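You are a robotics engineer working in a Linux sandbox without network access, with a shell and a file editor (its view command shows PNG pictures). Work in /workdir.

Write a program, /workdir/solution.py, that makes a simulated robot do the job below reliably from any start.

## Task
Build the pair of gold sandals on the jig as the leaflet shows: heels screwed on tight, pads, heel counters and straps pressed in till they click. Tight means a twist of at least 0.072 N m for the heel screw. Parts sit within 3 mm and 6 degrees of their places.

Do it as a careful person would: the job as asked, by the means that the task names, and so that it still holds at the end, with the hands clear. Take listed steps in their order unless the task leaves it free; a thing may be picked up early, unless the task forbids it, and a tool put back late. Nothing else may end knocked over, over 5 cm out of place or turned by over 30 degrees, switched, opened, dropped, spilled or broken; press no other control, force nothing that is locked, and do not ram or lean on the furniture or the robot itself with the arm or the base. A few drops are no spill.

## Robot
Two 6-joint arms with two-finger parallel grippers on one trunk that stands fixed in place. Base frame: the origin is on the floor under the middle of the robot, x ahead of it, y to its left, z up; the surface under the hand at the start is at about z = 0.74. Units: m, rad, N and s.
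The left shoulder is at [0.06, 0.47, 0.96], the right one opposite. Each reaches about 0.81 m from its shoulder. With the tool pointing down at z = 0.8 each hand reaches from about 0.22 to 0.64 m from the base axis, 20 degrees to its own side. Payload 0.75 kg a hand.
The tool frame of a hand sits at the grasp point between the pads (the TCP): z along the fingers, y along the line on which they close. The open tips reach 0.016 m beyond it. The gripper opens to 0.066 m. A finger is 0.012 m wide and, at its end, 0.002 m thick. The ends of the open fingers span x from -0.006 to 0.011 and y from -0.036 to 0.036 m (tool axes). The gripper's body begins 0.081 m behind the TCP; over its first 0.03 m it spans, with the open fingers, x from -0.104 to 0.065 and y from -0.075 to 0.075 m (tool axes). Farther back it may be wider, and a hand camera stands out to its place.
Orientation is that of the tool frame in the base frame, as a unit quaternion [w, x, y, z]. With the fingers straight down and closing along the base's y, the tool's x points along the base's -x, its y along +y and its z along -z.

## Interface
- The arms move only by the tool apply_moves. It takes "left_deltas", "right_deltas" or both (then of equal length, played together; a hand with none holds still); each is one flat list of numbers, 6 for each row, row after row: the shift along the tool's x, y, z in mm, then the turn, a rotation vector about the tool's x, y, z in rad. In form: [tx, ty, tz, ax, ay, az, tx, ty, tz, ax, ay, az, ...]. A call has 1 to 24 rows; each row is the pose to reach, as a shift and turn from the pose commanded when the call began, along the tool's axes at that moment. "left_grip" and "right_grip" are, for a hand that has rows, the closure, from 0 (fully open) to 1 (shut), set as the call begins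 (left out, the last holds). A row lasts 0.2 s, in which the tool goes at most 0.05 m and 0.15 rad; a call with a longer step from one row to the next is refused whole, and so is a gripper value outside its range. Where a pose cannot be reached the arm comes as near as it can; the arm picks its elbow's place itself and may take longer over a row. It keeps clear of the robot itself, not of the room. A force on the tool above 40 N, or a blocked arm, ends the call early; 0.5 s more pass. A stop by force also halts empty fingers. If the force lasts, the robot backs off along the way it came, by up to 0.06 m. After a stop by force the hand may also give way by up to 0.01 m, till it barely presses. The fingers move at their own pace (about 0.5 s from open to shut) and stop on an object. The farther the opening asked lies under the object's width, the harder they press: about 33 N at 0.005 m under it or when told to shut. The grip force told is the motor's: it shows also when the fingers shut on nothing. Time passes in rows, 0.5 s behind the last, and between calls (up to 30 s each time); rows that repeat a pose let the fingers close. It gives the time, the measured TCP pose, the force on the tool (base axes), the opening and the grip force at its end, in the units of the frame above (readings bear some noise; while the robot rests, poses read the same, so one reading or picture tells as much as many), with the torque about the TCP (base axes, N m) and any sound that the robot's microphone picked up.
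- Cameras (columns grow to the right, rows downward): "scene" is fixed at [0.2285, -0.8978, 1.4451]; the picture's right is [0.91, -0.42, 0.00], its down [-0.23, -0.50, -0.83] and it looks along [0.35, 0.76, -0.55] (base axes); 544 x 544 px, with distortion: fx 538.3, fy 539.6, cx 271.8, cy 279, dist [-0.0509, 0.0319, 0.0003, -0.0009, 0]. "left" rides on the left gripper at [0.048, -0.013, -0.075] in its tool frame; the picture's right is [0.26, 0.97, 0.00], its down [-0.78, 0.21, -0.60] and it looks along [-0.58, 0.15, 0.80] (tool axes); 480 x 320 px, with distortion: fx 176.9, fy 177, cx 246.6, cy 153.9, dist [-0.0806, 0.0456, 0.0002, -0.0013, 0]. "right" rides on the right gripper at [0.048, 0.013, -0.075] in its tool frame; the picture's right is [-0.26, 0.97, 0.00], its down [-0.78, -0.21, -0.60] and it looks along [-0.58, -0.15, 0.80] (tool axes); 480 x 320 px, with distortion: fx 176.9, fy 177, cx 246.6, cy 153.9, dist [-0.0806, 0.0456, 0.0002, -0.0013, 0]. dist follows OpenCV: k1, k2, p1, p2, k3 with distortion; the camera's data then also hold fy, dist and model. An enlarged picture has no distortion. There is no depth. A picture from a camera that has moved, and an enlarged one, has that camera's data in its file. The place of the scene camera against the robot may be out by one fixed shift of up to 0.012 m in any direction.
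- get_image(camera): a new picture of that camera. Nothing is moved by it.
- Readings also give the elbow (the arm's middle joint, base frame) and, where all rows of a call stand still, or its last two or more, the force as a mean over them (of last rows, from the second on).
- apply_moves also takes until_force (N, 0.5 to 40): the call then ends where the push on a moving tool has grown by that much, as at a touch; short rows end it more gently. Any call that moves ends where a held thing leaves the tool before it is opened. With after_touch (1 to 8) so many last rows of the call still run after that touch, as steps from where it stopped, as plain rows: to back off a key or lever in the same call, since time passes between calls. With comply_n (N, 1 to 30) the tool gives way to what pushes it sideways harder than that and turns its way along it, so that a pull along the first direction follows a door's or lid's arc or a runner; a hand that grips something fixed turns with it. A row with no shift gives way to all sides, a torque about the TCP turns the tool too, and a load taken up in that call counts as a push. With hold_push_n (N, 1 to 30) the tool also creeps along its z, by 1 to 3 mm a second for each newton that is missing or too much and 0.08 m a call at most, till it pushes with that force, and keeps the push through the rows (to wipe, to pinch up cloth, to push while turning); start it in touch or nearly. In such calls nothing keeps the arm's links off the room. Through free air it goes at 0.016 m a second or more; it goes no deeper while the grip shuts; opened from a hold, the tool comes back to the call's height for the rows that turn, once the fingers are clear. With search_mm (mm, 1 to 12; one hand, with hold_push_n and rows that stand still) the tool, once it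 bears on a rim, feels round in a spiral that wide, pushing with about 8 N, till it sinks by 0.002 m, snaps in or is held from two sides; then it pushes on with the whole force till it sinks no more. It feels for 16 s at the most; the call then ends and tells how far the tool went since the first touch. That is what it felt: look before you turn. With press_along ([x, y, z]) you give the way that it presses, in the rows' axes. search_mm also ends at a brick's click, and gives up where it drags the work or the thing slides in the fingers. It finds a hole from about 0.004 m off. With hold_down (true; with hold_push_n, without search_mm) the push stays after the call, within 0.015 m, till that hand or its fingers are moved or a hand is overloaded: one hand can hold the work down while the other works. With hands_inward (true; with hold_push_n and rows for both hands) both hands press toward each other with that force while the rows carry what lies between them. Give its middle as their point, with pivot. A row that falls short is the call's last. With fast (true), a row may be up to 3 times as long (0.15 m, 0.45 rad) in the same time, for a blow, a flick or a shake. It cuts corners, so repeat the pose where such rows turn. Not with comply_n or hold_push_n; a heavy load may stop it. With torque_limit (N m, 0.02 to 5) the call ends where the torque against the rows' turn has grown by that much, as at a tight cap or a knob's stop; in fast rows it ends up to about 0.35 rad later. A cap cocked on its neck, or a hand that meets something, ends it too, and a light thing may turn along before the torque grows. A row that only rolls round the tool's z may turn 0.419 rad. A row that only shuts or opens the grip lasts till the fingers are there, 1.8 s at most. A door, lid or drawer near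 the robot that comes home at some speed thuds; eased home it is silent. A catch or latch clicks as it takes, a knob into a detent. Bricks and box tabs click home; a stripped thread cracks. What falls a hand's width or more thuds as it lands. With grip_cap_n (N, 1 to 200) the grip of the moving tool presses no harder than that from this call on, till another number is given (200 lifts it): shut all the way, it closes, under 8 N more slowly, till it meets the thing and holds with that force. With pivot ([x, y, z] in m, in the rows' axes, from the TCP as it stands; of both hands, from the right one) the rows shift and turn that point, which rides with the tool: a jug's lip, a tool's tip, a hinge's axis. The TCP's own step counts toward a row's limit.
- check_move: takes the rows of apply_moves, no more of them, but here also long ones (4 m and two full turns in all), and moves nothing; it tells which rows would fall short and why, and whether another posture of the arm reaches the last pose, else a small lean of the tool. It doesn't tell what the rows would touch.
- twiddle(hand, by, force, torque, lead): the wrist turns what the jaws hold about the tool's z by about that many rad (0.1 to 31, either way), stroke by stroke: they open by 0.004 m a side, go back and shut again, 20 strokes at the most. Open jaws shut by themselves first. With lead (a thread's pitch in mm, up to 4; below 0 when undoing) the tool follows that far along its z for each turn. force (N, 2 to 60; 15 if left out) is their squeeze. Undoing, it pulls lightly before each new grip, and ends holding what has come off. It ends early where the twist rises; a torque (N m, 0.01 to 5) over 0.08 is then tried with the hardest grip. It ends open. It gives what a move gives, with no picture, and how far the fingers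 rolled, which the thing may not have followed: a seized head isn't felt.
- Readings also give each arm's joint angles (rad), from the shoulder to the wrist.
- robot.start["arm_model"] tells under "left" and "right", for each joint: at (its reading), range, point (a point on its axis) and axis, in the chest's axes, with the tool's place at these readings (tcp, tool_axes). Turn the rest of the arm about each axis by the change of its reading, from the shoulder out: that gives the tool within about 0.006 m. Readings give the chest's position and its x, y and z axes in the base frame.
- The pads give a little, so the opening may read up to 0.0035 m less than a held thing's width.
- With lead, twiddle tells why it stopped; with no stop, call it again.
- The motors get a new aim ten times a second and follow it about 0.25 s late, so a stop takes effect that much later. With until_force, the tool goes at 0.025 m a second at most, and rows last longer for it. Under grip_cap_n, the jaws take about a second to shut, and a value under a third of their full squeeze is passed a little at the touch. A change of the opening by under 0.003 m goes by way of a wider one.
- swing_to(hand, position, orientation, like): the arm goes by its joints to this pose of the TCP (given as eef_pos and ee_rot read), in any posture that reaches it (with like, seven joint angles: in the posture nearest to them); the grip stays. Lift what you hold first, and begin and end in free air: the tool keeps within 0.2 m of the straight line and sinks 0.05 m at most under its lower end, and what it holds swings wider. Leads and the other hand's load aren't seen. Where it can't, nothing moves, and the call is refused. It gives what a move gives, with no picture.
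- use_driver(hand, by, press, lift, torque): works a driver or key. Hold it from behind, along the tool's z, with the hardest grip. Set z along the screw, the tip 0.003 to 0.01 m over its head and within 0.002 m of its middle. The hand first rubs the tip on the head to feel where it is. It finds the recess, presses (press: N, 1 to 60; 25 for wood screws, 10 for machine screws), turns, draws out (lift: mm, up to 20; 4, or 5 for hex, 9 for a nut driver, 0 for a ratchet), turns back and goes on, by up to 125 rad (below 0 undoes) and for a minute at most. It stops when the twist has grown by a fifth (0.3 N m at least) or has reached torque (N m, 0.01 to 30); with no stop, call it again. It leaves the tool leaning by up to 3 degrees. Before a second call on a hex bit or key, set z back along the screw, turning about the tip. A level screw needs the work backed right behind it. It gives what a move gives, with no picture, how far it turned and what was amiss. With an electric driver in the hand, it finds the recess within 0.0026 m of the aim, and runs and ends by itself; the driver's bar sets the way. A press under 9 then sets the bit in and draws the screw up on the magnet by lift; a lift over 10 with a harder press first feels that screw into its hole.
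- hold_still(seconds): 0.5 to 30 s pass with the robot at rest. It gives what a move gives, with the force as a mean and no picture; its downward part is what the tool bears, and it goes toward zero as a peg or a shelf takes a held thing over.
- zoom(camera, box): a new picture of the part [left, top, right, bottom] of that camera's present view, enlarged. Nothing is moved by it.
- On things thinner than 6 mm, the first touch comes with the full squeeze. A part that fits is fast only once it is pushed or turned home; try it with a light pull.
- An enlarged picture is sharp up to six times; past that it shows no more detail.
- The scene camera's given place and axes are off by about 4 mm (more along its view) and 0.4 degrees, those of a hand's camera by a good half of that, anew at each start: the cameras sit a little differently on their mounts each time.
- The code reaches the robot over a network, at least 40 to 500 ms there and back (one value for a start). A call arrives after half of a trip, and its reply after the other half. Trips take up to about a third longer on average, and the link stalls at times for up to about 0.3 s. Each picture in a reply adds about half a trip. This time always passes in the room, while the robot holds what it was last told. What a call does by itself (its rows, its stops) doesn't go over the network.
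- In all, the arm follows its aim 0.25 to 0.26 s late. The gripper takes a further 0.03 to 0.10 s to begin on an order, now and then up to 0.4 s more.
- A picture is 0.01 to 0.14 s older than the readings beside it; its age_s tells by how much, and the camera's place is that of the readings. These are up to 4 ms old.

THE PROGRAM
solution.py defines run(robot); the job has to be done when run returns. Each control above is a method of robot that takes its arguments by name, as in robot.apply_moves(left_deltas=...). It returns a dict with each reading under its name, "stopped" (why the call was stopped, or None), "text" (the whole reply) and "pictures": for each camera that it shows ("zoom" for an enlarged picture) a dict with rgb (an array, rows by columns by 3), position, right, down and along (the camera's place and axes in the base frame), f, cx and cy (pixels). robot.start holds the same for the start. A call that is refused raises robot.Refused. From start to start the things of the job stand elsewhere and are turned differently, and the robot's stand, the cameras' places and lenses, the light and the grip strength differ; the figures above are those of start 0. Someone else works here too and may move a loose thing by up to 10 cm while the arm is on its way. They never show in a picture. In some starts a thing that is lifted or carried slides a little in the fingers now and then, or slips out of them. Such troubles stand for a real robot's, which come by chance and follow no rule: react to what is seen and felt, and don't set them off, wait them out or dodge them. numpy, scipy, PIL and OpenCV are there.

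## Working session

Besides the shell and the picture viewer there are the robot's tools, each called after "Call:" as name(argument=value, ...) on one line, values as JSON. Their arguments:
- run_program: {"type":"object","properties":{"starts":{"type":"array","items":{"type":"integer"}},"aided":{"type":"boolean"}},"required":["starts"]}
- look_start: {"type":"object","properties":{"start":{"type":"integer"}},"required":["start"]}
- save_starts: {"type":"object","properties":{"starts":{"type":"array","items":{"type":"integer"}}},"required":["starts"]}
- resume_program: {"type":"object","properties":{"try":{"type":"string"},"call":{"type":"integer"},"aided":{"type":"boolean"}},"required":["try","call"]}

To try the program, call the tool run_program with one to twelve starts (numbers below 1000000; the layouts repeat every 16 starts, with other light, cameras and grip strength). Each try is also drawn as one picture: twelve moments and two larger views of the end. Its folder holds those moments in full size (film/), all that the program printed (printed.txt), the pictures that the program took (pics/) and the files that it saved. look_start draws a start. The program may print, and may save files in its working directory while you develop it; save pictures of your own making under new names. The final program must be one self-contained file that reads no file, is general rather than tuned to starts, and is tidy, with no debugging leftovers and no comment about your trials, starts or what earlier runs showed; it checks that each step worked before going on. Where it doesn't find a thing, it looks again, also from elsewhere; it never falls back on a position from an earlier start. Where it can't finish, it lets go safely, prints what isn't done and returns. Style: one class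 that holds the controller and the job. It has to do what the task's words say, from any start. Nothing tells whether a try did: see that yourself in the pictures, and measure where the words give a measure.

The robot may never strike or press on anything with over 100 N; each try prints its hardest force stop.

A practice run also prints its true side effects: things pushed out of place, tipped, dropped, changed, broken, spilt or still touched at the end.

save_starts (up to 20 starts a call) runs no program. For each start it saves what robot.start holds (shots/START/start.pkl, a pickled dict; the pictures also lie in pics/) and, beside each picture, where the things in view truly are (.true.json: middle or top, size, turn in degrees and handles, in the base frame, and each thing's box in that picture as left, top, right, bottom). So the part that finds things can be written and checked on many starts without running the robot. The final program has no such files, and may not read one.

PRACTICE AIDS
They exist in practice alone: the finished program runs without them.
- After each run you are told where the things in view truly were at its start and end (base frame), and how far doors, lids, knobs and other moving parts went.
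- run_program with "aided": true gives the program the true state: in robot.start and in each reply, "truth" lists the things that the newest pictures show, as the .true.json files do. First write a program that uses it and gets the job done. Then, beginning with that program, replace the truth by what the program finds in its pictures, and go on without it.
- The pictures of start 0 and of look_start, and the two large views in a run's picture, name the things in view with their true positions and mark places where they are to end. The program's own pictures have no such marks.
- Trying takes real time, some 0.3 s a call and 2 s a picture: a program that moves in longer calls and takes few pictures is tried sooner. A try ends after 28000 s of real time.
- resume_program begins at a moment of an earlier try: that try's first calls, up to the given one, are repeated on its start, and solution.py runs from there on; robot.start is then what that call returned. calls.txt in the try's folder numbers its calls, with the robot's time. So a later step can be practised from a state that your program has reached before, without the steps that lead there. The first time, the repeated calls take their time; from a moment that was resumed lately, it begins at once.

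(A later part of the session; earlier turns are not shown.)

```bash
cd /workdir && cat src/j_core.py
```

```text
# ---------------------------------------------------------------- the controller and the job

PARKED = np.array([-0.3, -0.3, 1.6, 0, 1.75, 0])
TABLE_HEIGHT = 0.74
CRUISING = 0.08
BENCH = ((-0.205, -0.56), (0.42, 0.64))
STEPS = ("heel", "sole", "screw", "pad", "counter", "wide", "bow")
CLICKING = STEPS[3:]
SPECKS = {"screw": 0.004, "pad": 0.014}
# So many mishaps are borne in one step.
PATIENCE = 12
# The share of a part's outline that has to be found where it is expected, and where it is not.
SEEN, RECOGNISED = 0.55, 0.68
# How far a part that has not clicked may be out: level and in height (mm), in lean and in turn (degrees).
FITS = {"heel": (1.5, 1.2, 2, 2.5), "sole": (2.6, 1.5, 1.5, 2), "screw": (2.8, 9, 15, 180),
        **dict.fromkeys(CLICKING, (2.5, 5, 12, 5))}
# The point between the fingertips that goes onto a screw, and its height between strokes.
SPINDLE, OVER_HEAD = np.array([0.5, 0, 16.2]) * MM, 8 * MM
# The roll at which a stroke of the wrist begins, its longest and its shortest length (rad).
STROKE_START, LONG_STROKE, SHORT_STROKE = -1.7, 4.4, 0.85
# How far a screw sinks for each radian, and by how many it has to be turned till it is down.
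THREAD, RUN_DOWN = 0.8 * MM / (2 * math.pi), 37.5
# Where the left camera looks on its round (x, y), and from where (azimuth, height).
TOUR = ((0, 0.28, 3.14, 1.2), (-0.1, 0.13, 2.2, 1.0), (0, 0, 2.0, 0.6), (-0.12, 0.1, 0.8, 1.1),
        (0.12, 0.3, 1.7, 1.0), (-0.08, 0.38, 0, 1.2), (0, 0.46, -1.5, 1.0), (0.2, 0.42, -2.5, 0.9),
        (0.17, 0.38, 2.6, 1.2))


def make_arm(hand):
    return Record(hand=hand, base=pose(shoulder_of(hand)), bias=np.zeros(15), sightings=[],
                  joints=None, aim=None, aim_known=False, slack=np.zeros((2, 6)),
                  gap=WIDEST, opening=WIDEST, squeeze=0.0, twist=0.0, held=None, spinning=False)


def make_kind(name, shape, fold, seat, lead, entry, proud=0.0, side=1, top=None):
    """A kind of part, with its grasps and the turns that leave it looking the same.

    In mm: its seat on the shoe, the point of it that goes in first, how far above the seat that
    point enters, how far above the seat the part is let go, and the height at which it is pressed.
    """
    grasps, lead = grasps_for(skinned(shape), pinches(name.split()[-1], side)), np.array(lead) * MM
    return Record(name=name, shape=shape, grasps=grasps, presses=pokes(top) if top else grasps[central(grasps, lead)],
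                  turns=np.array([pose(turn=EZ * angle) for angle in around(fold)]),
                  seat=pose(np.array(seat) * MM), lead=lead, entry=entry * MM, proud=proud * MM)


def make_kinds():
    kinds = [make_kind("heel", heel_shape(), 1, (0, 0, 0), (0, 0, 0), 5.8),
             make_kind("screw", screw_shape(), 24, (0, 0, SEAT_TOP), (0, 0, -15), 15, 8),
             make_kind("pad", pad_shape(), 24, (0, 0, SEAT_TOP + 0.6), (0, 0, 0), 3.5, top=5.4),
             make_kind("counter", counter_shape(), 1, (0, 0, SEAT_TOP), (7, 0, -6), 6.4),
             make_kind("wide", strap_shape("wide"), 2, (124, 0, 8.3), (0, 0, -6), 6.4, top=41.6),
             make_kind("bow", strap_shape("bow"), 2, (168, 0, TOE_TOP), (0, 0, -6), 6.4, top=34.5)]
    kinds += [make_kind(hand + " sole", sole_shape(SIDE[hand]), 1, (0, 0, 0), (14, 0, HEEL_TOP), 5, 0, SIDE[hand])
              for hand in HANDS]
    return {kind.name: kind for kind in kinds}


def rolled(arm):
    """How far the last joint is commanded to be turned, clockwise as seen from the hand."""
    return -SIDE[arm.hand] * arm.aim[5]


def middle_of(part):
    return apply(world(part), part.shape.middle)


def resting(part):
    """A part's pose, raised where it was measured to be sunk into the bench."""
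    return shifted(world(part), np.clip(sunk(part) + MM, 0, 3.5 * MM) * EZ)


class Cobbler:
    """Builds the pair of sandals."""

    def __init__(self, robot):
        self.robot = robot
        self.arms = {hand: make_arm(hand) for hand in HANDS}
        self.kinds = make_kinds()
        self.table = node(np.eye(4), shape=table_shape())
        self.board = node(np.eye(4), shape=board_shape())
        self.jig = node(np.eye(4), shape=jig_shape())
        self.driver = node(pose((0.102, -0.378, 0.015), -86.5 * DEG * EY), shape=driver_shape())
        self.leaflet = node(pose((0.18, 0, 0), EY * LEAFLET_LEAN), shape=leaflet_shape(300))
        self.fixed = [self.table, self.board, self.jig, self.driver, self.leaflet]
        self.limbs = Record(fingers=[finger_shape(side) for side in (1, -1)], palm=palm_shape(),
                            lens=lens_shape(), link=link_shape())
        self.parts = []
        for hand in HANDS:
            self.add_part(hand + " sole", pose(np.array([-76, 180 * SIDE[hand], MAT_TOP]) * MM))
            self.add_part("pad", pose(np.array([-125, 285 * SIDE[hand], 17.7]) * MM))
        self.shoes = {side: {} for side in HANDS}
        self.clicks = 0
        self.note(robot.start)
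        for arm in self.arms.values():
            arm.aim = arm.joints + lag(arm.hand, arm.joints)[0]

    def add_part(self, name, frame):
        kind = self.kinds[name]
        self.parts.append(node(frame, shape=kind.shape, kind=kind, fast=False, in_doubt=False, missed=[],
                               turned=0.0))
        return self.parts[-1]

    def bodies(self, *but):
        return [body for body in self.fixed + self.parts if not among(body, but)]

    def other(self, arm):
        return self.arms[OTHER[arm.hand]]

    # ------------------------------------------------------------ moving

    def note(self, reply):
        """Take in the readings of a reply."""
        for arm in self.arms.values():
            arm.joints, arm.gap = read_joints(arm.hand, reply), reply[arm.hand + "_finger_gap"]
            arm.squeeze = reply[arm.hand + "_finger_force"]
            arm.twist = -np.dot(reply[arm.hand + "_moment"], forward(arm.hand, arm.joints)[:3, 2])
            if arm.held is not None:
                arm.held.parent.local = tool_at(arm, arm.joints)
        heard = " ".join(line for line in reply["text"].splitlines() if line.startswith("heard"))
        for sound in re.findall("snap|pop", heard):
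            self.hear(sound == "snap")
        return reply

    def hear(self, click):
        """A part has clicked in, or popped out again: of those that can have, the nearest to a hand."""
        tips = np.array([apply(tool_at(arm, arm.joints), TIP) for arm in self.arms.values()])
        parts = [part for part in self.parts if part.kind.name in CLICKING and part.fast != click
                 and abs(middle_of(part)[1]) < SOCKET_Y * MM + 0.015]
        if parts:
            min(parts, key=lambda part: room(level(tips, 0), [part], 1.0)).fast = click
        self.clicks += click

    def send(self, arm, aims, gap=None):
        """Command a run of joint angles, one for each row."""
        poses = [forward(arm.hand, arm.aim)]
        for before, aim in zip([arm.aim] + list(aims), aims):
            shift, turn = apart(forward(arm.hand, aim), poses[-1])
            cuts = int(max(shift / 0.047, turn / 0.142)) + 1
            poses += [forward(arm.hand, joints) for joints in np.linspace(before, aim, cuts + 1)[1:]]
        for first in range(0, len(poses) - 1, 24):
            self.play(arm, inv(poses[first]) @ poses[first + 1:first + 25], gap)
        arm.aim = aims[-1]

    def play(self, arm, rows, gap=None):
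        """One call of rows, each a pose as seen from the one commanded now."""
        order = {arm.hand + "_deltas": [float(v) for row in rows for v in (*row[:3, 3] / MM, *rotvec(row))]}
        if gap is not None:
            order[arm.hand + "_grip"] = float(np.clip(1 - gap / WIDEST, 0, 1))
        reply = self.note(self.robot.apply_moves(**order))
        if reply["stopped"] or "out of reach" in reply["text"]:
            arm.aim, arm.aim_known = arm.joints, False
            raise RuntimeError(reply["stopped"] or "the %s arm fell short" % arm.hand)

    def roll(self, arm, by):
        """Turn the last joint alone, clockwise as seen from the hand."""
        self.play(arm, [pose(turn=EZ * angle) for angle in np.linspace(0, by, int(abs(by) / 0.41) + 2)[1:]])
        arm.aim = arm.aim - SIDE[arm.hand] * by * np.eye(6)[5]

    def swing(self, arm, joints):
        """Go by the joints through free air. This also makes the commanded pose known again."""
        aim = joints + lag(arm.hand, joints)[0]
        tool = shifted(forward(arm.hand, aim), shoulder_of(arm.hand))
        x, y, z, w = Rotation.from_matrix(tool[:3, :3]).as_quat().tolist()
        self.note(self.robot.swing_to(hand=arm.hand, position=tool[:3, 3].tolist(),
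                                      orientation=[w, x, y, z], like=np.insert(aim, 2, 0).tolist()))
        arm.aim, arm.aim_known = aim, True

    def follow(self, arm, path, pace, gap=None, force=0, point=0):
        """Take the joints along a path, leading each by its sag and friction; pace is m a row.

        With a force, the tool leans down on a point all the while.
        """
        path = np.vstack([arm.joints, path])
        tools = [forward(arm.hand, joints) for joints in path]
        strides = np.array([apart(a, b) for a, b in zip(tools, tools[1:])]) / (pace, min(8 * pace, 0.125))
        gone = np.r_[0, np.cumsum(strides.max(1) + 1e-9)]
        speeds = np.r_[0.5, np.ones(int(gone[-1])), 0.5, 0.25] if gone[-1] > 1 else np.ones(1)
        marks = np.r_[0, np.cumsum(speeds)] * gone[-1] / speeds.sum()
        rows = np.array([np.interp(marks, gone, column) for column in path.T]).T
        aims, way = [], np.zeros(6)
        for before, joints in zip(rows, rows[1:]):
            way = np.clip(way + (joints - before) / 0.0006, -1, 1)
            sag, friction = lag(arm.hand, joints)
            middle = joints + sag + arm.slack.mean(0) + (force and force * leaning(arm, joints, point))
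            aims.append(middle + way * (friction + (arm.slack[1] - arm.slack[0]) / 2))
        self.send(arm, aims + [aims[-1], middle], gap)
        short, run = path[-1] - arm.joints, rows[-1] - rows[max(len(rows) - 4, 0)]
        if np.abs(short).max() < 0.03 and arm.aim_known and arm.joints[2] > STEADY_ELBOW and not force:
            for k, sign in enumerate((-1, 1)):
                arm.slack[k] += 0.35 * np.clip(short, -0.008, 0.008) * (way == sign) * (run * sign > 0.008)

    def line(self, arm, start, goal):
        """Joints along the straight line between two tool poses."""
        step = offset(goal, start)
        count = int(np.linalg.norm(step * (1, 1, 1, 0.2, 0.2, 0.2)) / 0.008) + 2
        return joints_for(arm, np.array([nudged(start, step * k) for k in np.linspace(0, 1, count)]))

    def glide(self, arm, goal, pace=0.01, gap=None):
        self.follow(arm, self.line(arm, tool_at(arm, arm.joints), goal)[1:], pace, gap)

    def settle(self, arm, goal, within, point=TIP, tries=12):
        """Correct the tool till a point of it is within so many mm (level, height) of its goal.

        The joints stick and slip, so those that are nearly right are left alone, and each try asks less.
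        """
        for done in range(tries):
            wrong = self.miss(arm, goal, point)[:3] / MM
            if np.all((np.hypot(*wrong[:2]), abs(wrong[2])) < np.multiply(within, 1 + 0.13 * done)):
                return
            if np.abs(wrong).max() > 4:
                self.glide(arm, goal, 0.004)
            else:
                change = small_move(arm, self.miss(arm, goal, point), point)
                self.follow(arm, [arm.joints + change * (np.abs(change) > FINEST_STEP)], 0.004)

    def nudge(self, arm, step, point):
        self.send(arm, [arm.aim + small_move(arm, step, point)])

    def miss(self, arm, goal, point):
        """The step that would take a point of the tool, and its axes, to their goal."""
        return offset(goal @ pose(point), tool_at(arm, arm.joints) @ pose(point))

    def grip(self, arm, gap):
        self.send(arm, [arm.aim] * (3 if gap else 5), gap)

    def push(self, arm, force, point):
        """Lean down on a point of the work with so many newtons."""
        lead = force * leaning(arm, arm.joints, point)
        sag, friction = lag(arm.hand, arm.joints)
        aim = arm.joints + sag + arm.slack.mean(0) + lead + np.clip(3 * lead, -0.7 * friction, 0.7 * friction)
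        self.send(arm, list(np.linspace(arm.aim, aim, 3)[1:]))

    def creep(self, arm, goal, point, gate, depth):
        """Lower the tool to a goal in small steps, keeping a point of it over its place.

        It slows down at the height of the gate, where the fit begins, and ends at the given
        height, at a click, or where it sinks no more. Gives the height that is left.
        """
        sag, friction = lag(arm.hand, arm.joints)
        way = joints_for(arm, shifted(tool_at(arm, arm.joints), -2 * MM * EZ)) - arm.joints
        lead = np.clip(way / 0.001, -1, 1) * 0.8 * (friction + (arm.slack[1] - arm.slack[0]) / 2)
        self.send(arm, list(np.linspace(arm.aim, arm.joints + sag + arm.slack.mean(0) + lead, 4)[1:]))
        clicks, stalled, most = self.clicks, 0.0, np.repeat([1.5 * MM, 0.01], 3)
        for _ in range(45):
            wrong = self.miss(arm, goal, point)
            height = -wrong[2]
            if height < depth or self.clicks > clicks or stalled > (4.5 if height < gate + 2 * MM else 10) * MM:
                break
            step = np.clip(0.7 * wrong, -most, most) * (0.3 if height < gate - 1.5 * MM else 1)
            step[2] = -np.clip(0.3 * abs(height - gate), 0.8 * MM, 2.5 * MM)
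            if 0 < height - gate < 2.5 * MM and np.hypot(*wrong[:2]) > 0.55 * MM:
                step[2] = -0.25 * MM
            self.nudge(arm, step, point)
            gained = height + self.miss(arm, goal, point)[2]
            stalled = max(stalled - step[2] - gained, 0) * (0.6 if gained > 0.5 * MM else 1)
        return height

    def clearance(self, arm, balls, enough):
        """The least room that balls on an arm have from things, from the other arm and from the trunk."""
        other = self.other(arm)
        return np.array([room(balls, self.bodies(arm.held), enough).min(),
                         between(balls, arm_balls(other, other.joints)).min(), off_trunk(arm, balls).min()])

    def raised(self, arm, joints, height):
        """The joints with the tool lifted to a height, and drawn in where the arm is stretched."""
        tool = tool_at(arm, joints)
        rise = max(height - tool[2, 3], 0)
        inward = unit((arm.base[:3, 3] - tool[:3, 3]) * (1, 1, 0))
        options = joints_for(arm, np.array([shifted(tool, rise * (EZ + k * inward)) for k in (0, 0.3, 0.7)]))
        return np.clip(options[np.argmax(np.minimum(leeway(options), 0.05))], JOINT_LOW - 0.1, JOINT_HIGH + 0.1)

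    def route(self, arm, goal):
        """The lowest clear path of joints to the goal, or None. Only its ends dip among the parts."""
        ends = np.array([arm_balls(arm, joints) for joints in (arm.joints, goal)])
        wanted = np.clip(self.clearance(arm, ends, 0.025) - 3 * MM, (-np.inf, 0.015, -0.03), (0.02, 0.035, 0))
        for detour, height in itertools.product((0, 0.35, 0.7, 1), (0, 0.11, 0.15, 0.2, 0.28)):
            corners = [arm.joints, self.raised(arm, arm.joints, height), self.raised(arm, goal, height), goal]
            if detour:
                corners[2:2] = [c + detour * (PARKED - c) * (1, 1, 1, 1, 1, 0) for c in corners[1:3]]
            path = np.vstack([np.linspace(a, b, 2 + int(np.abs((b - a) * (5, 5, 4, 2, 2, 1)).max() / 0.15))[1:]
                              for a, b in zip(corners, corners[1:])])
            balls = np.array([arm_balls(arm, joints) for joints in path])
            away = np.linalg.norm(balls[:, None, 0, :2] - ends[:, 0, :2], axis=-1)
            floor = np.minimum((lowest(ends) - 0.012 + 0.7 * away).min(1), CRUISING)
            if np.all(lowest(balls) > floor) and np.all(self.clearance(arm, balls, 0.025) > wanted):
                return path
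        return None

    def travel(self, arm, goal, gap=None):
        """Go through free air to a tool pose; an idle other arm makes way if it has to."""
        path = self.route(arm, joints_for(arm, goal))
        if path is None and self.other(arm).held is None:
            self.park(self.other(arm))
            path = self.route(arm, joints_for(arm, goal))
        if path is None:
            raise RuntimeError("no clear way for the %s arm" % arm.hand)
        self.follow(arm, path, 0.04 if arm.held is None else 0.025, gap)

    def park(self, arm):
        path = self.route(arm, PARKED) if np.abs(arm.joints - PARKED).max() > 0.05 else None
        if path is not None:
            self.follow(arm, path, 0.04)

    def approach(self, arm, before, goal, gap=None):
        """Travel to a pose from which the tool will go on to a goal; an idle other arm keeps away."""
        other = self.other(arm)
        balls = np.array([arm_balls(arm, joints_for(arm, tool)) for tool in (before, goal)])
        if other.held is None and between(balls, arm_balls(other, other.joints)).min() < 0.045:
            self.park(other)
        self.travel(arm, before, gap)

    def back_off(self, arm, distance=0.045):
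        """Draw the open fingers out along their length."""
        path = self.line(arm, tool_at(arm, arm.joints), tool_at(arm, arm.joints) @ pose(-distance * EZ))
        self.follow(arm, path[1:3], 0.004)
        self.follow(arm, path[3:], 0.015)
```

```bash
cd /workdir && cat src/k_see.py
```

```text
    # ------------------------------------------------------------ looking

    def blinds(self, arm, joints):
        """The arm's parts, as things that block a view."""
        tool = tool_at(arm, joints)
        shoulder, _, elbow, wrist = apply(shifted(arm.base, arm.bias[12:]),
                                          chain(arm.hand, joints + arm.bias[:6])[2][:4])
        return ([node(tool @ pose(EY * side * arm.gap / 2), shape=shape)
                 for side, shape in zip((1, -1), self.limbs.fingers)]
                + [node(tool, shape=self.limbs.palm), node(tool @ mount_of(arm), shape=self.limbs.lens)]
                + [node(pose(a, facing(unit(b - a), EY + 0.1 * EX)), shape=self.limbs.link)
                   for a, b in ((shoulder, elbow), (elbow, wrist))])

    def snap(self, arm, point=None, radius=0.0):
        """A picture from a hand's camera: all of it, or enlarged round a point."""
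        camera = tool_at(arm, arm.joints) @ mount_of(arm)
        lens = self.robot.start["pictures"][arm.hand]
        size = np.array(lens["rgb"].shape[1::-1])
        middle = half = size / 2
        if point is not None:
            seen = apply(inv(camera), point)
            scale = lens["f"] / max(seen[2], 0.02)
            half = half * np.clip(radius * scale / half[1], 1 / 6, 1)
            middle = np.clip(seen[:2] * scale * 0.985 + (lens["cx"], lens["cy"]), half, size - half)
        box = [int(v) for v in np.round(np.r_[middle - half, middle + half])]
        picture = self.note(self.robot.zoom(camera=arm.hand, box=box))["pictures"]["zoom"]
        view = make_view(picture, node(camera), self.blinds(self.other(arm), self.other(arm).joints))
        view.blinds += [node(inv(camera) @ own.local, view.camera, own.shape) for own in self.blinds(arm, arm.joints)]
        view.joints = arm.joints
        balance(view, self.bodies())
        return view

    def lock_on(self, view, pivot, sigma):
        """Move a view's camera till the colours of the board lie where the picture shows them."""
        grid = np.stack(np.meshgrid(np.arange(-0.195, 0.2, 0.012), np.arange(-0.47, 0.47, 0.012)), -1)
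        rays = unit(level(grid.reshape(-1, 2), 0) - 5 * EZ)
        depth, paint, _ = cast(5 * EZ, rays, self.bodies())
        plain = np.isin(paint, (TABLE, MAT, JIG, WHITE, WOOD, CREAM))
        step = search_pose(view, 5 * EZ + rays[plain] * depth[plain, None], paint[plain], pivot, sigma)
        view.camera.local = inv(nudged(pose(pivot), step) @ pose(-pivot)) @ view.camera.local
        balance(view, self.bodies())

    def find_board(self):
        """Place the board against the robot, roughly, with the scene camera."""
        height, width = self.robot.start["pictures"]["scene"]["rgb"].shape[:2]
        picture = self.robot.zoom(camera="scene", box=[0, 0, width, height])["pictures"]["zoom"]
        camera = pose(picture["position"], facing(unit(picture["along"]), picture["down"]))
        view = make_view(picture, node(shifted(camera, -TABLE_HEIGHT * EZ)))
        grid = np.stack(np.meshgrid(np.arange(0.1, 0.9, 0.01), np.arange(-0.7, 0.7, 0.01)), -1)
        grid = level(grid.reshape(-1, 2), 0)
        green = lookup(paint_maps(view, [MAT], 1)[0], project(view, grid)[0]) > 0.6
        if green.sum() < 300:
            raise RuntimeError("the kit's board is not in sight")
        view.camera.local = shifted(view.camera.local, -np.percentile(grid[green], (3, 97), 0).mean(0))
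        self.lock_on(view, np.zeros(3), (0.03, 0.04, 1e-4, 1e-4, 1e-4, 0.1))
        fit([view], self.landmarks(), self.bodies(), [loose(view.camera, spread((25, 25, 5), (0.3, 0.3, 1.5)))])
        for arm in self.arms.values():
            base = view.camera.local @ inv(camera)
            middle, turn = inv(base)[:3, 3], rot(EZ * rotvec(base)[2])
            arm.base = pose(turn @ (shoulder_of(arm.hand) - (*middle[:2], TABLE_HEIGHT)), turn)

    def landmarks(self):
        return [self.board, self.jig] + [p for p in self.parts if p.kind.name.endswith("sole") and not p.parent]

    def survey(self, arm):
        """A whole picture, from which the arm also learns how far out its readings are."""
        view = self.snap(arm)
        known = len(arm.sightings)
        if known < 2:
            self.lock_on(view, tool_at(arm, arm.joints)[:3, 3], [0.012] * 3 + [0.05] * 3)
        result = fit([view], self.landmarks(), self.bodies(), [loose(view.camera, spread(10, 3) if known < 4 else spread(2, 0.6))],
                     (10, 5, 4) if known < 4 else (5, 4))
        if result.found.sum() > 200:
            doubt = 4 * result.covariance[0] + np.linalg.inv(spread(0.3, 0.08))
            arm.sightings.append((arm.joints, view.camera.local, np.linalg.inv(doubt)))
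            calibrate(arm)
        return view

    def look_from(self, arm, point, azimuth, height, distance):
        """Bring the camera as near as can be to this way of looking at a point."""
        wanted = heading(azimuth) * math.cos(height) + EZ * math.sin(height)
        tool = self.viewpoint(arm, point, lambda towards, far: 20 * abs(far - distance) - 10 * towards @ wanted)
        if tool is not None:
            self.travel(arm, tool, WIDEST)
        return tool is not None

    def scan(self, arm, stops):
        """From each of these ways of looking, a whole picture and its four quarters enlarged."""
        wholes, quarters = [], []
        for x, y, azimuth, height in stops:
            if self.look_from(arm, (x, y, 0.03), azimuth, height, 0.25 if len(arm.sightings) > 2 else 0.31):
                wholes.append(self.survey(arm))
                eye, rays = sight(wholes[-1], wholes[-1].size * list(itertools.product((0.25, 0.75), repeat=2)))
                quarters += [self.snap(arm, point, 0.46 * project(wholes[-1], point)[1]) for point in eye + rays]
            for view in wholes + quarters:
                view.smooth, view.camera.local = None, tool_at(arm, view.joints) @ mount_of(arm)
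        return wholes, quarters

    def viewpoint(self, arm, points, liking, subject=None):
        """The best tool pose from which the camera sees these points, or None.

        liking(towards, distance) is the cost of looking from each direction and distance.
        """
        points = np.reshape(points, (-1, 3))
        azimuth, height, distance, roll = (v.ravel() for v in np.meshgrid(
            around(24), np.arange(15, 90, 14) * DEG, (0.16, 0.2, 0.25, 0.31, 0.38, 0.46), around(16)))
        towards = np.c_[np.cos(azimuth) * np.cos(height), np.sin(azimuth) * np.cos(height), np.sin(height)]
        cameras = np.tile(np.eye(4), (len(roll), 1, 1))
        cameras[:, :3, 3] = points.mean(0) + towards * distance[:, None]
        cameras[:, :3, :3] = (facing(-towards, -EZ) @ Rotation.from_rotvec(np.outer(roll, EZ)).as_matrix()
                              @ rot(-0.35 * EX))
        tools = cameras @ inv(mount_of(arm))
        joints = joints_for(arm, tools)
        cost = liking(towards, distance) + 0.25 * np.abs(joints - arm.joints).max(1)
        good = np.flatnonzero((leeway(joints) > 0.08) & (cost < np.inf))
        hands = carried(tools[good], hand_balls(WIDEST))
        good = good[(lowest(hands) > CRUISING) & (off_trunk(arm, hands) > 0.02)]
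        other, best = self.other(arm), (np.inf, None)
        around_it = self.bodies(subject) + self.blinds(other, other.joints)
        for k in good[np.argsort(cost[good])][:400]:
            if cost[k] > best[0]:
                break
            things, arms, _ = self.clearance(arm, arm_balls(arm, joints[k]), 0.03)
            if things > 0.025 and arms > 0.045:
                eye = cameras[k, :3, 3]
                depth = cast(eye, unit(points - eye), around_it + self.blinds(arm, joints[k])[:2])[0]
                hidden = np.mean(depth < np.linalg.norm(points - eye, axis=1) - 3 * MM)
                if cost[k] + 4 * hidden < best[0] and self.route(arm, joints[k]) is not None:
                    best = (cost[k] + 4 * hidden, tools[k])
        return best[1]

    def inspect(self, point, radius, count, subject=None, seen=()):
        """Enlarged pictures of a place from different sides, also from those in seen."""
        points = point + 0.4 * radius * np.array([0 * EX, EX, -EX, EY, -EY])
        views, seen = [], list(seen)

        def liking(towards, distance):
            again = sum(np.maximum(towards @ way, 0) ** 2 + 0.4 * (towards[:, :2] @ way[:2]) ** 2 for way in seen)
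            return 5 * abs(towards[:, 2] - 0.65) + 8 * np.maximum(distance, 3.2 * radius - distance) + 2.5 * again

        for arm in self.free_arms(point):
            while len(views) < count:
                tool = self.viewpoint(arm, points, liking, subject)
                if tool is None:
                    break
                self.travel(arm, tool, WIDEST)
                views.append(self.snap(arm, point, radius))
                seen.append(unit(views[-1].camera.local[:3, 3] - point))
        return views

    def free_arms(self, point):
        """The arms that hold nothing, the nearer to a point first; the other gets out of its way."""
        arms = sorted((arm for arm in self.arms.values() if arm.held is None),
                      key=lambda arm: np.linalg.norm(arm.base[:3, 3] - point))
        if len(arms) > 1 and np.linalg.norm((tool_at(arms[1], arms[1].joints)[:3, 3] - point)[:2]) < 0.25:
            self.park(arms[1])
        return arms

    def watch(self, arm, points, subject):
        """Bring the other hand's camera to look across this arm's work. Gives the arms that see it."""
        other = self.other(arm)
        own = unit((tool_at(arm, arm.joints) @ mount_of(arm))[:3, 3] - points.mean(0))
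        tool = None if other.held is not None else self.viewpoint(
            other, points, lambda towards, far: 5 * abs(towards[:, 2] - 0.45) + 6 * far + 3 * (towards @ own) ** 2, subject)
        if tool is None:
            return [arm]
        self.travel(other, tool, WIDEST)
        return [arm, other]

    def measure(self, views, part, doubt=(3, 6), marks=(), reaches=(16, 8, 4)):
        """Fit a part to pictures, and to the marks in them. Gives the share of its outline found."""
        free = [loose(part, spread(*doubt))]
        free += [loose(mark, spread((0.7, 0.7, 0.2), (0.2, 0.2, 0.5))) for mark in marks if among(mark, self.parts)]
        free += [loose(view.camera, spread(1, 0.15) if marks else spread(0.4, 0.08)) for view in views]
        result = fit(views, [part, *marks], self.bodies(), free, reaches)
        share = result.found[0] / (result.shown[0] + 8)
        if share < SEEN:
            for item in free:
                item.frame.local = item.about
        return share

    def glance(self, arms, part):
        return [self.snap(arm, middle_of(part), part.shape.radius + 0.01) for arm in arms]

    # ------------------------------------------------------------ finding

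    def missing(self):
        """The kinds of which a part has yet to be found."""
        return [kind for name, kind in self.kinds.items()
                if sum(part.kind is kind for part in self.parts) < (1 if "sole" in name else 2)]

    def examine(self, point, kinds):
        """Look closely at a place, and take note of a part of these kinds if one lies there."""
        views = self.inspect(point, 0.011 + 1.2 * max(kind.shape.radius for kind in kinds), 3)
        found = recognise(views, self.bodies(), kinds, point) if len(views) > 1 else None
        if found is not None and found.share > RECOGNISED and not any(
                np.linalg.norm(middle_of(part) - middle_of(found)) < 6 * MM
                for part in self.parts if part.kind is found.kind):
            return self.add_part(found.kind.name, found.local)
        return None

    def comb(self, views, low, high):
        """Examine the places at which pictures of a stretch of the bench hint at missing parts."""
        votes, tried = poll(views, self.bodies(), low, high), []
        for _ in range(14):
            kinds = [kind for kind in self.missing() if kind.name not in SPECKS]
            points = [point for point in lumps(votes, self.bodies())
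                      if all(np.linalg.norm(point - other) > 0.015 for other in tried)]
            if not kinds or not points:
                break
            tried.append(min(points, key=lambda point: room(level([point], 0), self.parts, 0.03) < 0.022))
            self.examine(tried[-1], kinds)
        for kind in (kind for kind in self.missing() if kind.name in SPECKS):
            for point in specks(poll(views, self.bodies(), low, high) if tried else votes, SPECKS[kind.name])[:14]:
                if among(kind, self.missing()):
                    self.examine(point, [kind])

    def search_bench(self):
        """Look over the whole bench for the leaflet and for all parts that are missing."""
        wholes, quarters = [], []
        for arm in self.arms.values():
            if arm.held is None:
                side = SIDE[arm.hand]
                views = self.scan(arm, [(x, side * y, side * azimuth, height) for x, y, azimuth, height in TOUR])
                wholes, quarters = wholes + views[0], quarters + views[1]
                self.park(arm)
        frame = find_leaflet(wholes, self.bodies(self.leaflet))
        if frame is not None:
            self.leaflet.local, self.leaflet.shape = frame, leaflet_shape(220)
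        self.comb(quarters, *BENCH)

    def find_again(self, part):
        """Look for a part where it was last, and then round about."""
        self.parts = [other for other in self.parts if other is not part]
        point = middle_of(part)
        found = self.examine(point, [part.kind])
        if found is not None:
            found.missed = part.missed
            return
        stops = [(*point[:2], azimuth, 1.0) for azimuth in around(4)]
        self.comb(self.scan(self.free_arms(point)[0], stops)[1], *np.clip(point[:2] + [[-0.16], [0.16]], *BENCH))
```

```bash
cd /workdir && cat src/m_handle.py
```

```text
    # ------------------------------------------------------------ handling

    def attach(self, arm, part):
        tool = tool_at(arm, arm.joints)
        part.local, part.parent, arm.held = inv(tool) @ world(part), node(tool), part

    def detach(self, arm):
        part, arm.held = arm.held, None
        part.local, part.parent = world(part), None

    def close_in(self, arm, part, grasp):
        """Bring the open fingers to their place on a part, after a last look at where it is."""
        tool, giver = world(part) @ grasp.tool[0], self.holder(part)
        arm.opening = grasp.opening[0]
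        self.approach(arm, tool @ pose(-0.045 * EZ), tool, arm.opening)
        if self.measure(self.glance([arm], part), part, (1.5, 1.5) if giver else ((1.5, 1.5, 0.4), 1.5)) < SEEN:
            part.in_doubt = True
            raise RuntimeError("the %s is not where it was" % part.kind.name)
        tool = world(part) @ grasp.tool[0]
        self.glide(arm, tool @ pose(-0.02 * EZ))
        self.settle(arm, tool @ pose(-0.016 * EZ), (1.5, 1.5), tries=2)
        return tool

    def pinch_part(self, arm, part, grasp):
        """Shut the fingers on a part, and see that they hold something of its width."""
        part.missed.append(grasp.tool[0])
        tool = self.close_in(arm, part, grasp)
        self.glide(arm, shifted(tool, MM * EZ), 0.004)
        self.settle(arm, tool, (0.8, 0.7))
        self.grip(arm, 0)
        if max(0.8 * MM, 0.5 * grasp.width[0] - 2 * MM) < arm.gap < grasp.width[0] + 4 * MM:
            part.missed.pop()
            return
        part.in_doubt = True
        self.grip(arm, arm.opening)
        self.back_off(arm)
        raise RuntimeError("the fingers missed the " + part.kind.name)

    def measure_in_hand(self, arm):
        """Find out how a part sits in the fingers, with the other camera too if need be."""
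        part = arm.held
        views = self.glance([arm], part)
        if self.measure(views, part, (1.5, 6), reaches=(24, 14, 8, 4)) < RECOGNISED:
            point = middle_of(part)
            views += self.inspect(point, 1.2 * part.shape.radius + 0.015, 2, part,
                                  [unit(views[0].camera.local[:3, 3] - point)])
            if self.measure(views, part, (4, 15), reaches=(24, 14, 8, 4)) < RECOGNISED:
                found = recognise(views, self.bodies(part), [part.kind], point)
                if found.share < SEEN:
                    self.put_down(arm)
                    raise RuntimeError("the %s sits askew in the fingers" % part.kind.name)
                part.local = inv(part.parent.local) @ found.local
        part.in_doubt = False

    def pick(self, arm, part, grasp):
        self.pinch_part(arm, part, grasp)
        self.attach(arm, part)
        tool = tool_at(arm, arm.joints)
        self.glide(arm, shifted(tool, 0.012 * EZ), 0.003)
        self.follow(arm, [self.raised(arm, arm.joints, tool[2, 3] + rise) for rise in (0.025, 0.045)], 0.012)
        self.measure_in_hand(arm)

    def hand_over(self, taker, part, grasp, frame):
        giver = self.other(taker)
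        self.approach(giver, frame @ inv(part.local), frame @ inv(part.local))
        self.measure_in_hand(giver)
        self.pinch_part(taker, part, grasp)
        self.detach(giver)
        self.attach(taker, part)
        self.grip(giver, giver.opening)
        self.back_off(giver, 0.055)
        self.park(giver)
        self.measure_in_hand(taker)

    def put_down(self, arm):
        """Set what the arm holds on a free spot of the board, as upright as can be."""
        part, grasp, side = arm.held, self.present_grasp(arm), SIDE[arm.hand]
        turns = np.vstack([[pose(turn=EZ * angle) for angle in around(12)], ALL_TURNS])
        frames = np.array([shifted(turn, (x, side * y, (MAT_TOP - 1) * MM - lowest(carried(turn, part.shape.balls))))
                           for x in (-0.12, -0.02, 0.04, 0.1) for y in (0.16, 0.21, 0.34) for turn in turns])
        cost = strain(arm, frames @ grasp.tool[0]) - frames[:, 2, 2]
        for k in np.argsort(cost)[:min(400, np.sum(cost < np.inf))]:
            balls = carried(shifted(frames[k], 6 * MM * EZ), part.shape.balls)
            if (room(balls, self.bodies(part), 0.01) > 4 * MM
                    and room(balls, self.bodies(part, self.table, self.board), 0.02) > 0.012
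                    and effort(arm, grasp, frames[k][None], self.bodies(part)).min() < np.inf):
                tool = frames[k] @ grasp.tool[0]
                self.approach(arm, shifted(tool, 0.04 * EZ), tool)
                self.glide(arm, tool, 0.006)
                self.detach(arm)
                part.in_doubt = True
                self.grip(arm, arm.opening)
                self.back_off(arm)
                return
        raise RuntimeError("no room to put the %s down" % part.kind.name)

    def fetch(self, part, goal):
        """Get a part into a hand that can put it in. Gives that arm."""
        for _ in range(6):
            arm = self.holder(part)
            if arm is not None and self.goal_costs(arm, part, self.present_grasp(arm), goal)[0][0] < PASS_COST + 2:
                return arm
            run = self.plan(part, goal)[1]
            if arm is None and run:
                self.pick(run[0][0], part, run[0][1])
            elif len(run) > 1:
                self.hand_over(run[1][0], part, *run[1][1:])
            elif run:
                return arm
            else:
                break
        part.in_doubt = True
        if self.holder(part) is not None:
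            self.put_down(self.holder(part))
        raise RuntimeError("no way to bring the %s to its place" % part.kind.name)

    # ------------------------------------------------------------ fitting

    def marks(self, step, side):
        """The things against which the part of a step is lined up."""
        return [self.jig] + ([] if step == "heel" else [self.shoes[side]["heel" if step == "sole" else "sole"]])

    def gauge(self, arms, part, step, side, doubt=(3, 6)):
        """Measure a part against its shoe. Gives its seat, turned as the part is."""
        lead, radius = apply(world(part), part.kind.lead), min(part.shape.radius + 0.012, 0.05)
        views = [self.snap(arm, lead + 0.25 * radius * EZ, radius) for arm in arms]
        if step == "sole":
            views += self.glance(arms, part)
        if self.measure(views, part, doubt, self.marks(step, side)) < SEEN:
            part.in_doubt = True
            raise RuntimeError("the %s is not seen where it should be" % part.kind.name)
        return self.nearest_seat(part, step, side)

    def nearest_seat(self, part, step, side):
        seat = min(self.seat(step, side) @ part.kind.turns, key=lambda frame: apart(frame, world(part))[1])
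        return seat @ pose(turn=rotvec(inv(seat) @ world(part)) * EZ * (len(part.kind.turns) > 2))

    def insert(self, arm, part, step, side):
        """Put a held part into its place and let go of it there."""
        kind, above = part.kind, (part.kind.entry + 9 * MM) * EZ
        seat = self.goal_costs(arm, part, self.present_grasp(arm), self.seat(step, side))[1][0]
        self.approach(arm, shifted(seat, above + 0.025 * EZ) @ inv(part.local), seat @ inv(part.local))
        self.measure_in_hand(arm)
        self.glide(arm, shifted(seat, above + 3 * MM * EZ) @ inv(part.local))
        spots = kind.lead + np.outer((0, 1, -1), min(kind.shape.radius / 2, 0.02) * EY)
        arms = self.watch(arm, apply(seat, np.vstack([spots + kind.entry * EZ, spots + above])), part)
        for aside in ((0, 0), (0, 0), (0.7, 0), (-0.35, 0.6), (-0.35, -0.6)):
            for _ in range(3):
                seat = self.gauge(arms, part, step, side)
                wrong = offset(world(part) @ pose(kind.lead), shifted(seat, above) @ pose(kind.lead))
                if np.hypot(*wrong[:2]) < 2.5 * MM and wrong[2] > -3 * MM and np.linalg.norm(wrong[3:]) < 2 * DEG:
                    break
                self.glide(arm, shifted(seat, above) @ inv(part.local), 0.004)
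            tool = shifted(seat, np.r_[aside, 0] * MM) @ inv(part.local)
            height = self.creep(arm, tool, apply(part.local, kind.lead), kind.entry, kind.proud + 0.2 * MM)
            if part.fast or height < max(kind.entry - 2.5 * MM, 3 * MM) - kind.proud / 6:
                break
            self.glide(arm, shifted(tool_at(arm, arm.joints), above - height * EZ), 0.004)
        else:
            part.missed.append(inv(part.local))
            self.put_down(arm)
            raise RuntimeError("the %s does not go in" % kind.name)
        if part.fast or step in CLICKING and central(self.present_grasp(arm), kind.lead)[0]:
            self.bear_down(arm, part)
        self.detach(arm)
        self.shoes[side][step] = part
        self.grip(arm, arm.opening)
        self.back_off(arm)
        self.check(arms, step, side)

    def bear_down(self, arm, part):
        """Press on a part harder and harder till it clicks. A light push stays, for letting go."""
        start = tool_at(arm, arm.joints)
        for force in (2, 5, 8, 11, 14, 17, 20):
            if not part.fast and apart(tool_at(arm, arm.joints), start)[0] < 5 * MM:
                self.push(arm, force, apply(world(part), part.kind.lead))
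        self.push(arm, 3.5, apply(world(part), part.kind.lead))

    def check(self, arms, step, side):
        """See that a part has clicked or at least sits in its place; if not, it counts as loose again."""
        if step in CLICKING and self.shoes[side][step].fast:
            self.shoes[side][step].local = self.nearest_seat(self.shoes[side][step], step, side)
            return
        part = self.shoes[side].pop(step)
        seat = self.gauge(arms, part, step, side, (1.5, 3))
        wrong = offset(world(part), seat)
        aside, height, lean, turn = FITS[step]
        if (np.hypot(*wrong[:2]) > aside * MM or abs(wrong[2]) > height * MM
                or np.hypot(*wrong[3:5]) > lean * DEG or abs(wrong[5]) > turn * DEG):
            raise RuntimeError("the %s does not sit right" % part.kind.name)
        self.shoes[side][step], part.fast = part, step in ("heel", "sole")

    def press(self, step, side):
        """Press a part that stands in its holes till it clicks."""
        part = self.shoes[side][step]
        ways = part.kind.presses
        own = ways.cost + sum(1.0 * alike(ways, tool) for tool in part.missed)
        costs = np.array([own + effort(arm, ways, world(part)[None], self.bodies(part))[0] for arm in self.arms.values()])
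        if costs.min() == np.inf:
            raise RuntimeError("no way to press the " + step)
        hand, k = np.unravel_index(costs.argmin(), costs.shape)
        arm, way = self.arms[HANDS[hand]], ways[[k]]
        part.missed.append(way.tool[0])
        if way.width[0] > 0:
            self.pinch_part(arm, part, way)
        else:
            tool = world(part) @ way.tool[0]
            self.approach(arm, shifted(tool, 0.03 * EZ), tool, 2 * MM)
            self.glide(arm, shifted(tool, 7 * MM * EZ))
            self.creep(arm, tool, TIP, 0, -3 * MM)
        self.bear_down(arm, part)
        self.grip(arm, max(way.opening[0], 2 * MM))
        self.back_off(arm)
        self.check(self.watch(arm, middle_of(part)[None], part), step, side)
        if not part.fast:
            raise RuntimeError("the %s has not clicked in" % step)

    def over_screw(self, screw):
        """The arm that stands best on a screw, upright but not stretched, and the axes of its tool there."""
        best = (np.inf,)
        for lean, arm in itertools.product(np.arange(15), self.free_arms(middle_of(screw))):
            outward = unit((middle_of(screw) - arm.base[:3, 3]) * (1, 1, 0))
            axes = rot(np.cross(outward, EZ) * lean * DEG) @ facing(-EZ, np.cross(EZ, outward))
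            joints = joints_for(arm, np.array([pose(middle_of(screw) + rise * EZ, axes) @ pose(-SPINDLE)
                                               for rise in (0, 0.02)]))
            cost = (lean / 5) ** 2 + (max(0.95 - joints[0, 2], 0) / 0.2) ** 2
            if hasattr(self, "forced"): cost = abs(lean - self.forced)  # DEV
            if leeway(joints).min() > 0.02 and cost < best[0]:
                best = (cost, arm, axes)
        if best[0] == np.inf:
            raise RuntimeError("the screw is out of reach")
        return best[1:]

    def find_head(self, arms, side):
        """Measure where a screw's head is now. Gives a close picture of its top."""
        screw = self.shoes[side]["screw"]
        screw.local[2, 3] = self.seat("screw", side)[2, 3] + max(RUN_DOWN - screw.turned, 0) * THREAD
        views = [self.snap(arm, world(screw)[:3, 3], 0.03) for arm in arms]
        self.measure(views, screw, ((1.2, 1.2, 0.3), 0.5), self.marks("screw", side))
        close = self.snap(arms[0], world(screw)[:3, 3])
        close.camera = views[0].camera
        return head_patch(close, screw)

    def on_screw(self, arm, axes, side, height):
        """The tool's pose with its tips so high over a screw's seat, and its last joint as it is."""
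        place = np.r_[world(self.shoes[side]["screw"])[:2, 3], self.seat("screw", side)[2, 3] + height]
        joints = np.r_[joints_for(arm, pose(place, axes) @ pose(-SPINDLE))[:5], arm.joints[5]]
        return pose(place, tool_at(arm, joints)[:3, :3]) @ pose(-SPINDLE)

    def take_head(self, arm, axes, side):
        """Set the fingertips on the sole round a screw's head and shut them. Tells whether they hold it.

        They keep the sole pressed down, lest the thread drag the heel round under it.
        """
        self.settle(arm, self.on_screw(arm, axes, side, OVER_HEAD), (2, 2.5), SPINDLE, 2)
        tool = self.on_screw(arm, axes, side, 0)
        self.creep(arm, tool, SPINDLE, 2 * MM, -4 * MM)
        across, along, _ = self.miss(arm, tool, SPINDLE)[:3] * (1, 1, 0) @ tool[:3, :3]
        print("      off %.1f %.1f" % (across / MM, along / MM))  # DEV
        if abs(across) > 2 * MM or abs(along) > 3 * MM:
            return False
        centred = arm.joints + small_move(arm, self.miss(arm, tool, SPINDLE) * (1, 1, 0, 0, 0, 0), SPINDLE)
        self.follow(arm, [centred], 0.004, force=8, point=apply(tool, SPINDLE))
        self.grip(arm, 0)
        self.follow(arm, [centred], 0.004, force=13, point=apply(tool, SPINDLE))
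        return 6 * MM < arm.gap < 11 * MM

    def stroke(self, arm, axes, side):
        """Turn a screw on, near its end only by an eighth of a turn. Gives how far the fingers turned."""
        screw, by = self.shoes[side]["screw"], 0.0
        if self.take_head(arm, axes, side):
            start = rolled(arm)
            # The robot ends the move if the head slips out of the fingers.
            with contextlib.suppress(RuntimeError):
                self.roll(arm, np.clip(RUN_DOWN + 2 - screw.turned, SHORT_STROKE, LONG_STROKE))
            by = rolled(arm) - start
        screw.turned += by
        print("      %.1f %.3f %.1f" % (screw.turned, arm.twist, arm.gap / MM), self.near("screw", screw), self.near("heel", screw)[1:])  # DEV
        self.follow(arm, [arm.joints], 0.004, arm.opening)
        self.glide(arm, self.on_screw(arm, axes, side, OVER_HEAD), 0.004)
        if not arm.aim_known:
            self.swing(arm, arm.joints)
        self.roll(arm, STROKE_START - rolled(arm))
        return by

    def tighten(self, side):
        """Run a screw down with the fingers, till its cross has twice stayed behind their hardest grip.

        The twist at which they slip lies well over the one asked for.
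        """
        screw = self.shoes[side]["screw"]
        arm, axes = self.over_screw(screw)
        over = pose(world(screw)[:3, 3], axes) @ pose(-SPINDLE)
        arm.spinning, arm.opening = True, 0.018
        self.approach(arm, shifted(over, 0.016 * EZ), over, arm.opening)
        self.roll(arm, STROKE_START - rolled(arm))
        self.settle(arm, self.on_screw(arm, axes, side, OVER_HEAD), (2, 2.5), SPINDLE, 2)
        arms = self.watch(arm, self.seat("screw", side)[:3, 3] + np.outer((2, 5, 8), MM * EZ), screw)
        head, slips = self.find_head(arms, side), 0
        for _ in range(22):
            by = self.stroke(arm, axes, side)
            before, head = head, self.find_head(arms, side)
            slips += abs(by - SHORT_STROKE) < 0.2 and unturned(before, head)
            if slips == 2 or screw.turned > RUN_DOWN + 9:
                break
        self.back_off(arm, 0.025)
        arm.spinning = False
        seat = self.gauge(arms, screw, "screw", side, ((1.5, 1.5, 3), 1))
        proud = world(screw)[2, 3] - seat[2, 3]
        if slips < 2 or proud > 1.3 * MM:
            screw.turned = RUN_DOWN - proud / THREAD
            raise RuntimeError("the screw does not get tight")
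        screw.local, screw.fast = seat, True

    # ------------------------------------------------------------ the job

    def undone(self):
        """The steps that are left, in the leaflet's order, each with the shoes that need it."""
        left = [(step, [side for side, shoe in self.shoes.items() if step not in shoe or not shoe[step].fast])
                for step in STEPS]
        return [(step, sides) for step, sides in left if sides]

    def get_ready(self):
        """Free the hands after a mishap, and make sure of whatever is in doubt."""
        for arm in self.arms.values():
            if arm.held is not None and arm.gap < 0.8 * MM:
                part = arm.held
                self.detach(arm)
                middle = middle_of(part)
                part.local, part.in_doubt = shifted(part.local, (ground(middle) + 0.012 - middle[2]) * EZ), True
        for arm in sorted(self.arms.values(), key=lambda arm: arm.held is not None):
            arm.spinning = False
            if arm.held is None and self.clearance(arm, arm_balls(arm, arm.joints), 0.02)[:2].min() < 0.008:
                self.grip(arm, arm.opening)
                self.back_off(arm)
            if not arm.aim_known:
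                tool = tool_at(arm, arm.joints)
                self.follow(arm, [self.raised(arm, arm.joints, tool[2, 3] + rise) for rise in (0.015, 0.04)], 0.006)
                self.swing(arm, arm.joints)
        for part in [part for part in self.parts if part.in_doubt]:
            if self.holder(part) is None:
                self.find_again(part)
            else:
                self.measure_in_hand(self.holder(part))
        if self.missing():
            self.search_bench()

    def advance(self):
        """Do the next thing that the leaflet asks for."""
        step, sides = self.undone()[0]
        begun = [side for side in sides if step in self.shoes[side]]
        if not begun:
            side, part = self.choose(step, sides)
            self.insert(self.fetch(part, self.seat(step, side)), part, step, side)
        elif step == "screw":
            self.tighten(begun[0])
        else:
            self.press(step, begun[0])

    def start_up(self):
        self.find_board()
        for arm in self.arms.values():
            self.survey(arm)
        for arm in self.arms.values():
            self.swing(arm, arm.joints)

    def build(self):
        self.start_up()
        mishaps = dict.fromkeys(STEPS, 0)
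        while self.undone():
            try:
                self.get_ready()
                self.advance()
            except (RuntimeError, self.robot.Refused) as trouble:
                print("Mishap:", trouble)
                self.mishap()  # DEV
                mishaps[self.undone()[0][0]] += 1
                if max(mishaps.values()) > PATIENCE:
                    raise

    def run(self):
        try:
            self.build()
        except (RuntimeError, self.robot.Refused) as trouble:
            print("Giving up:", trouble)
        for arm in self.arms.values():
            if arm.held is not None:
                self.put_down(arm)
            self.park(arm)
        for step, sides in self.undone():
            print("Not done: %s of the %s sandal" % (step, " and the ".join(sides)))


def run(robot):
    Cobbler(robot).run()
```

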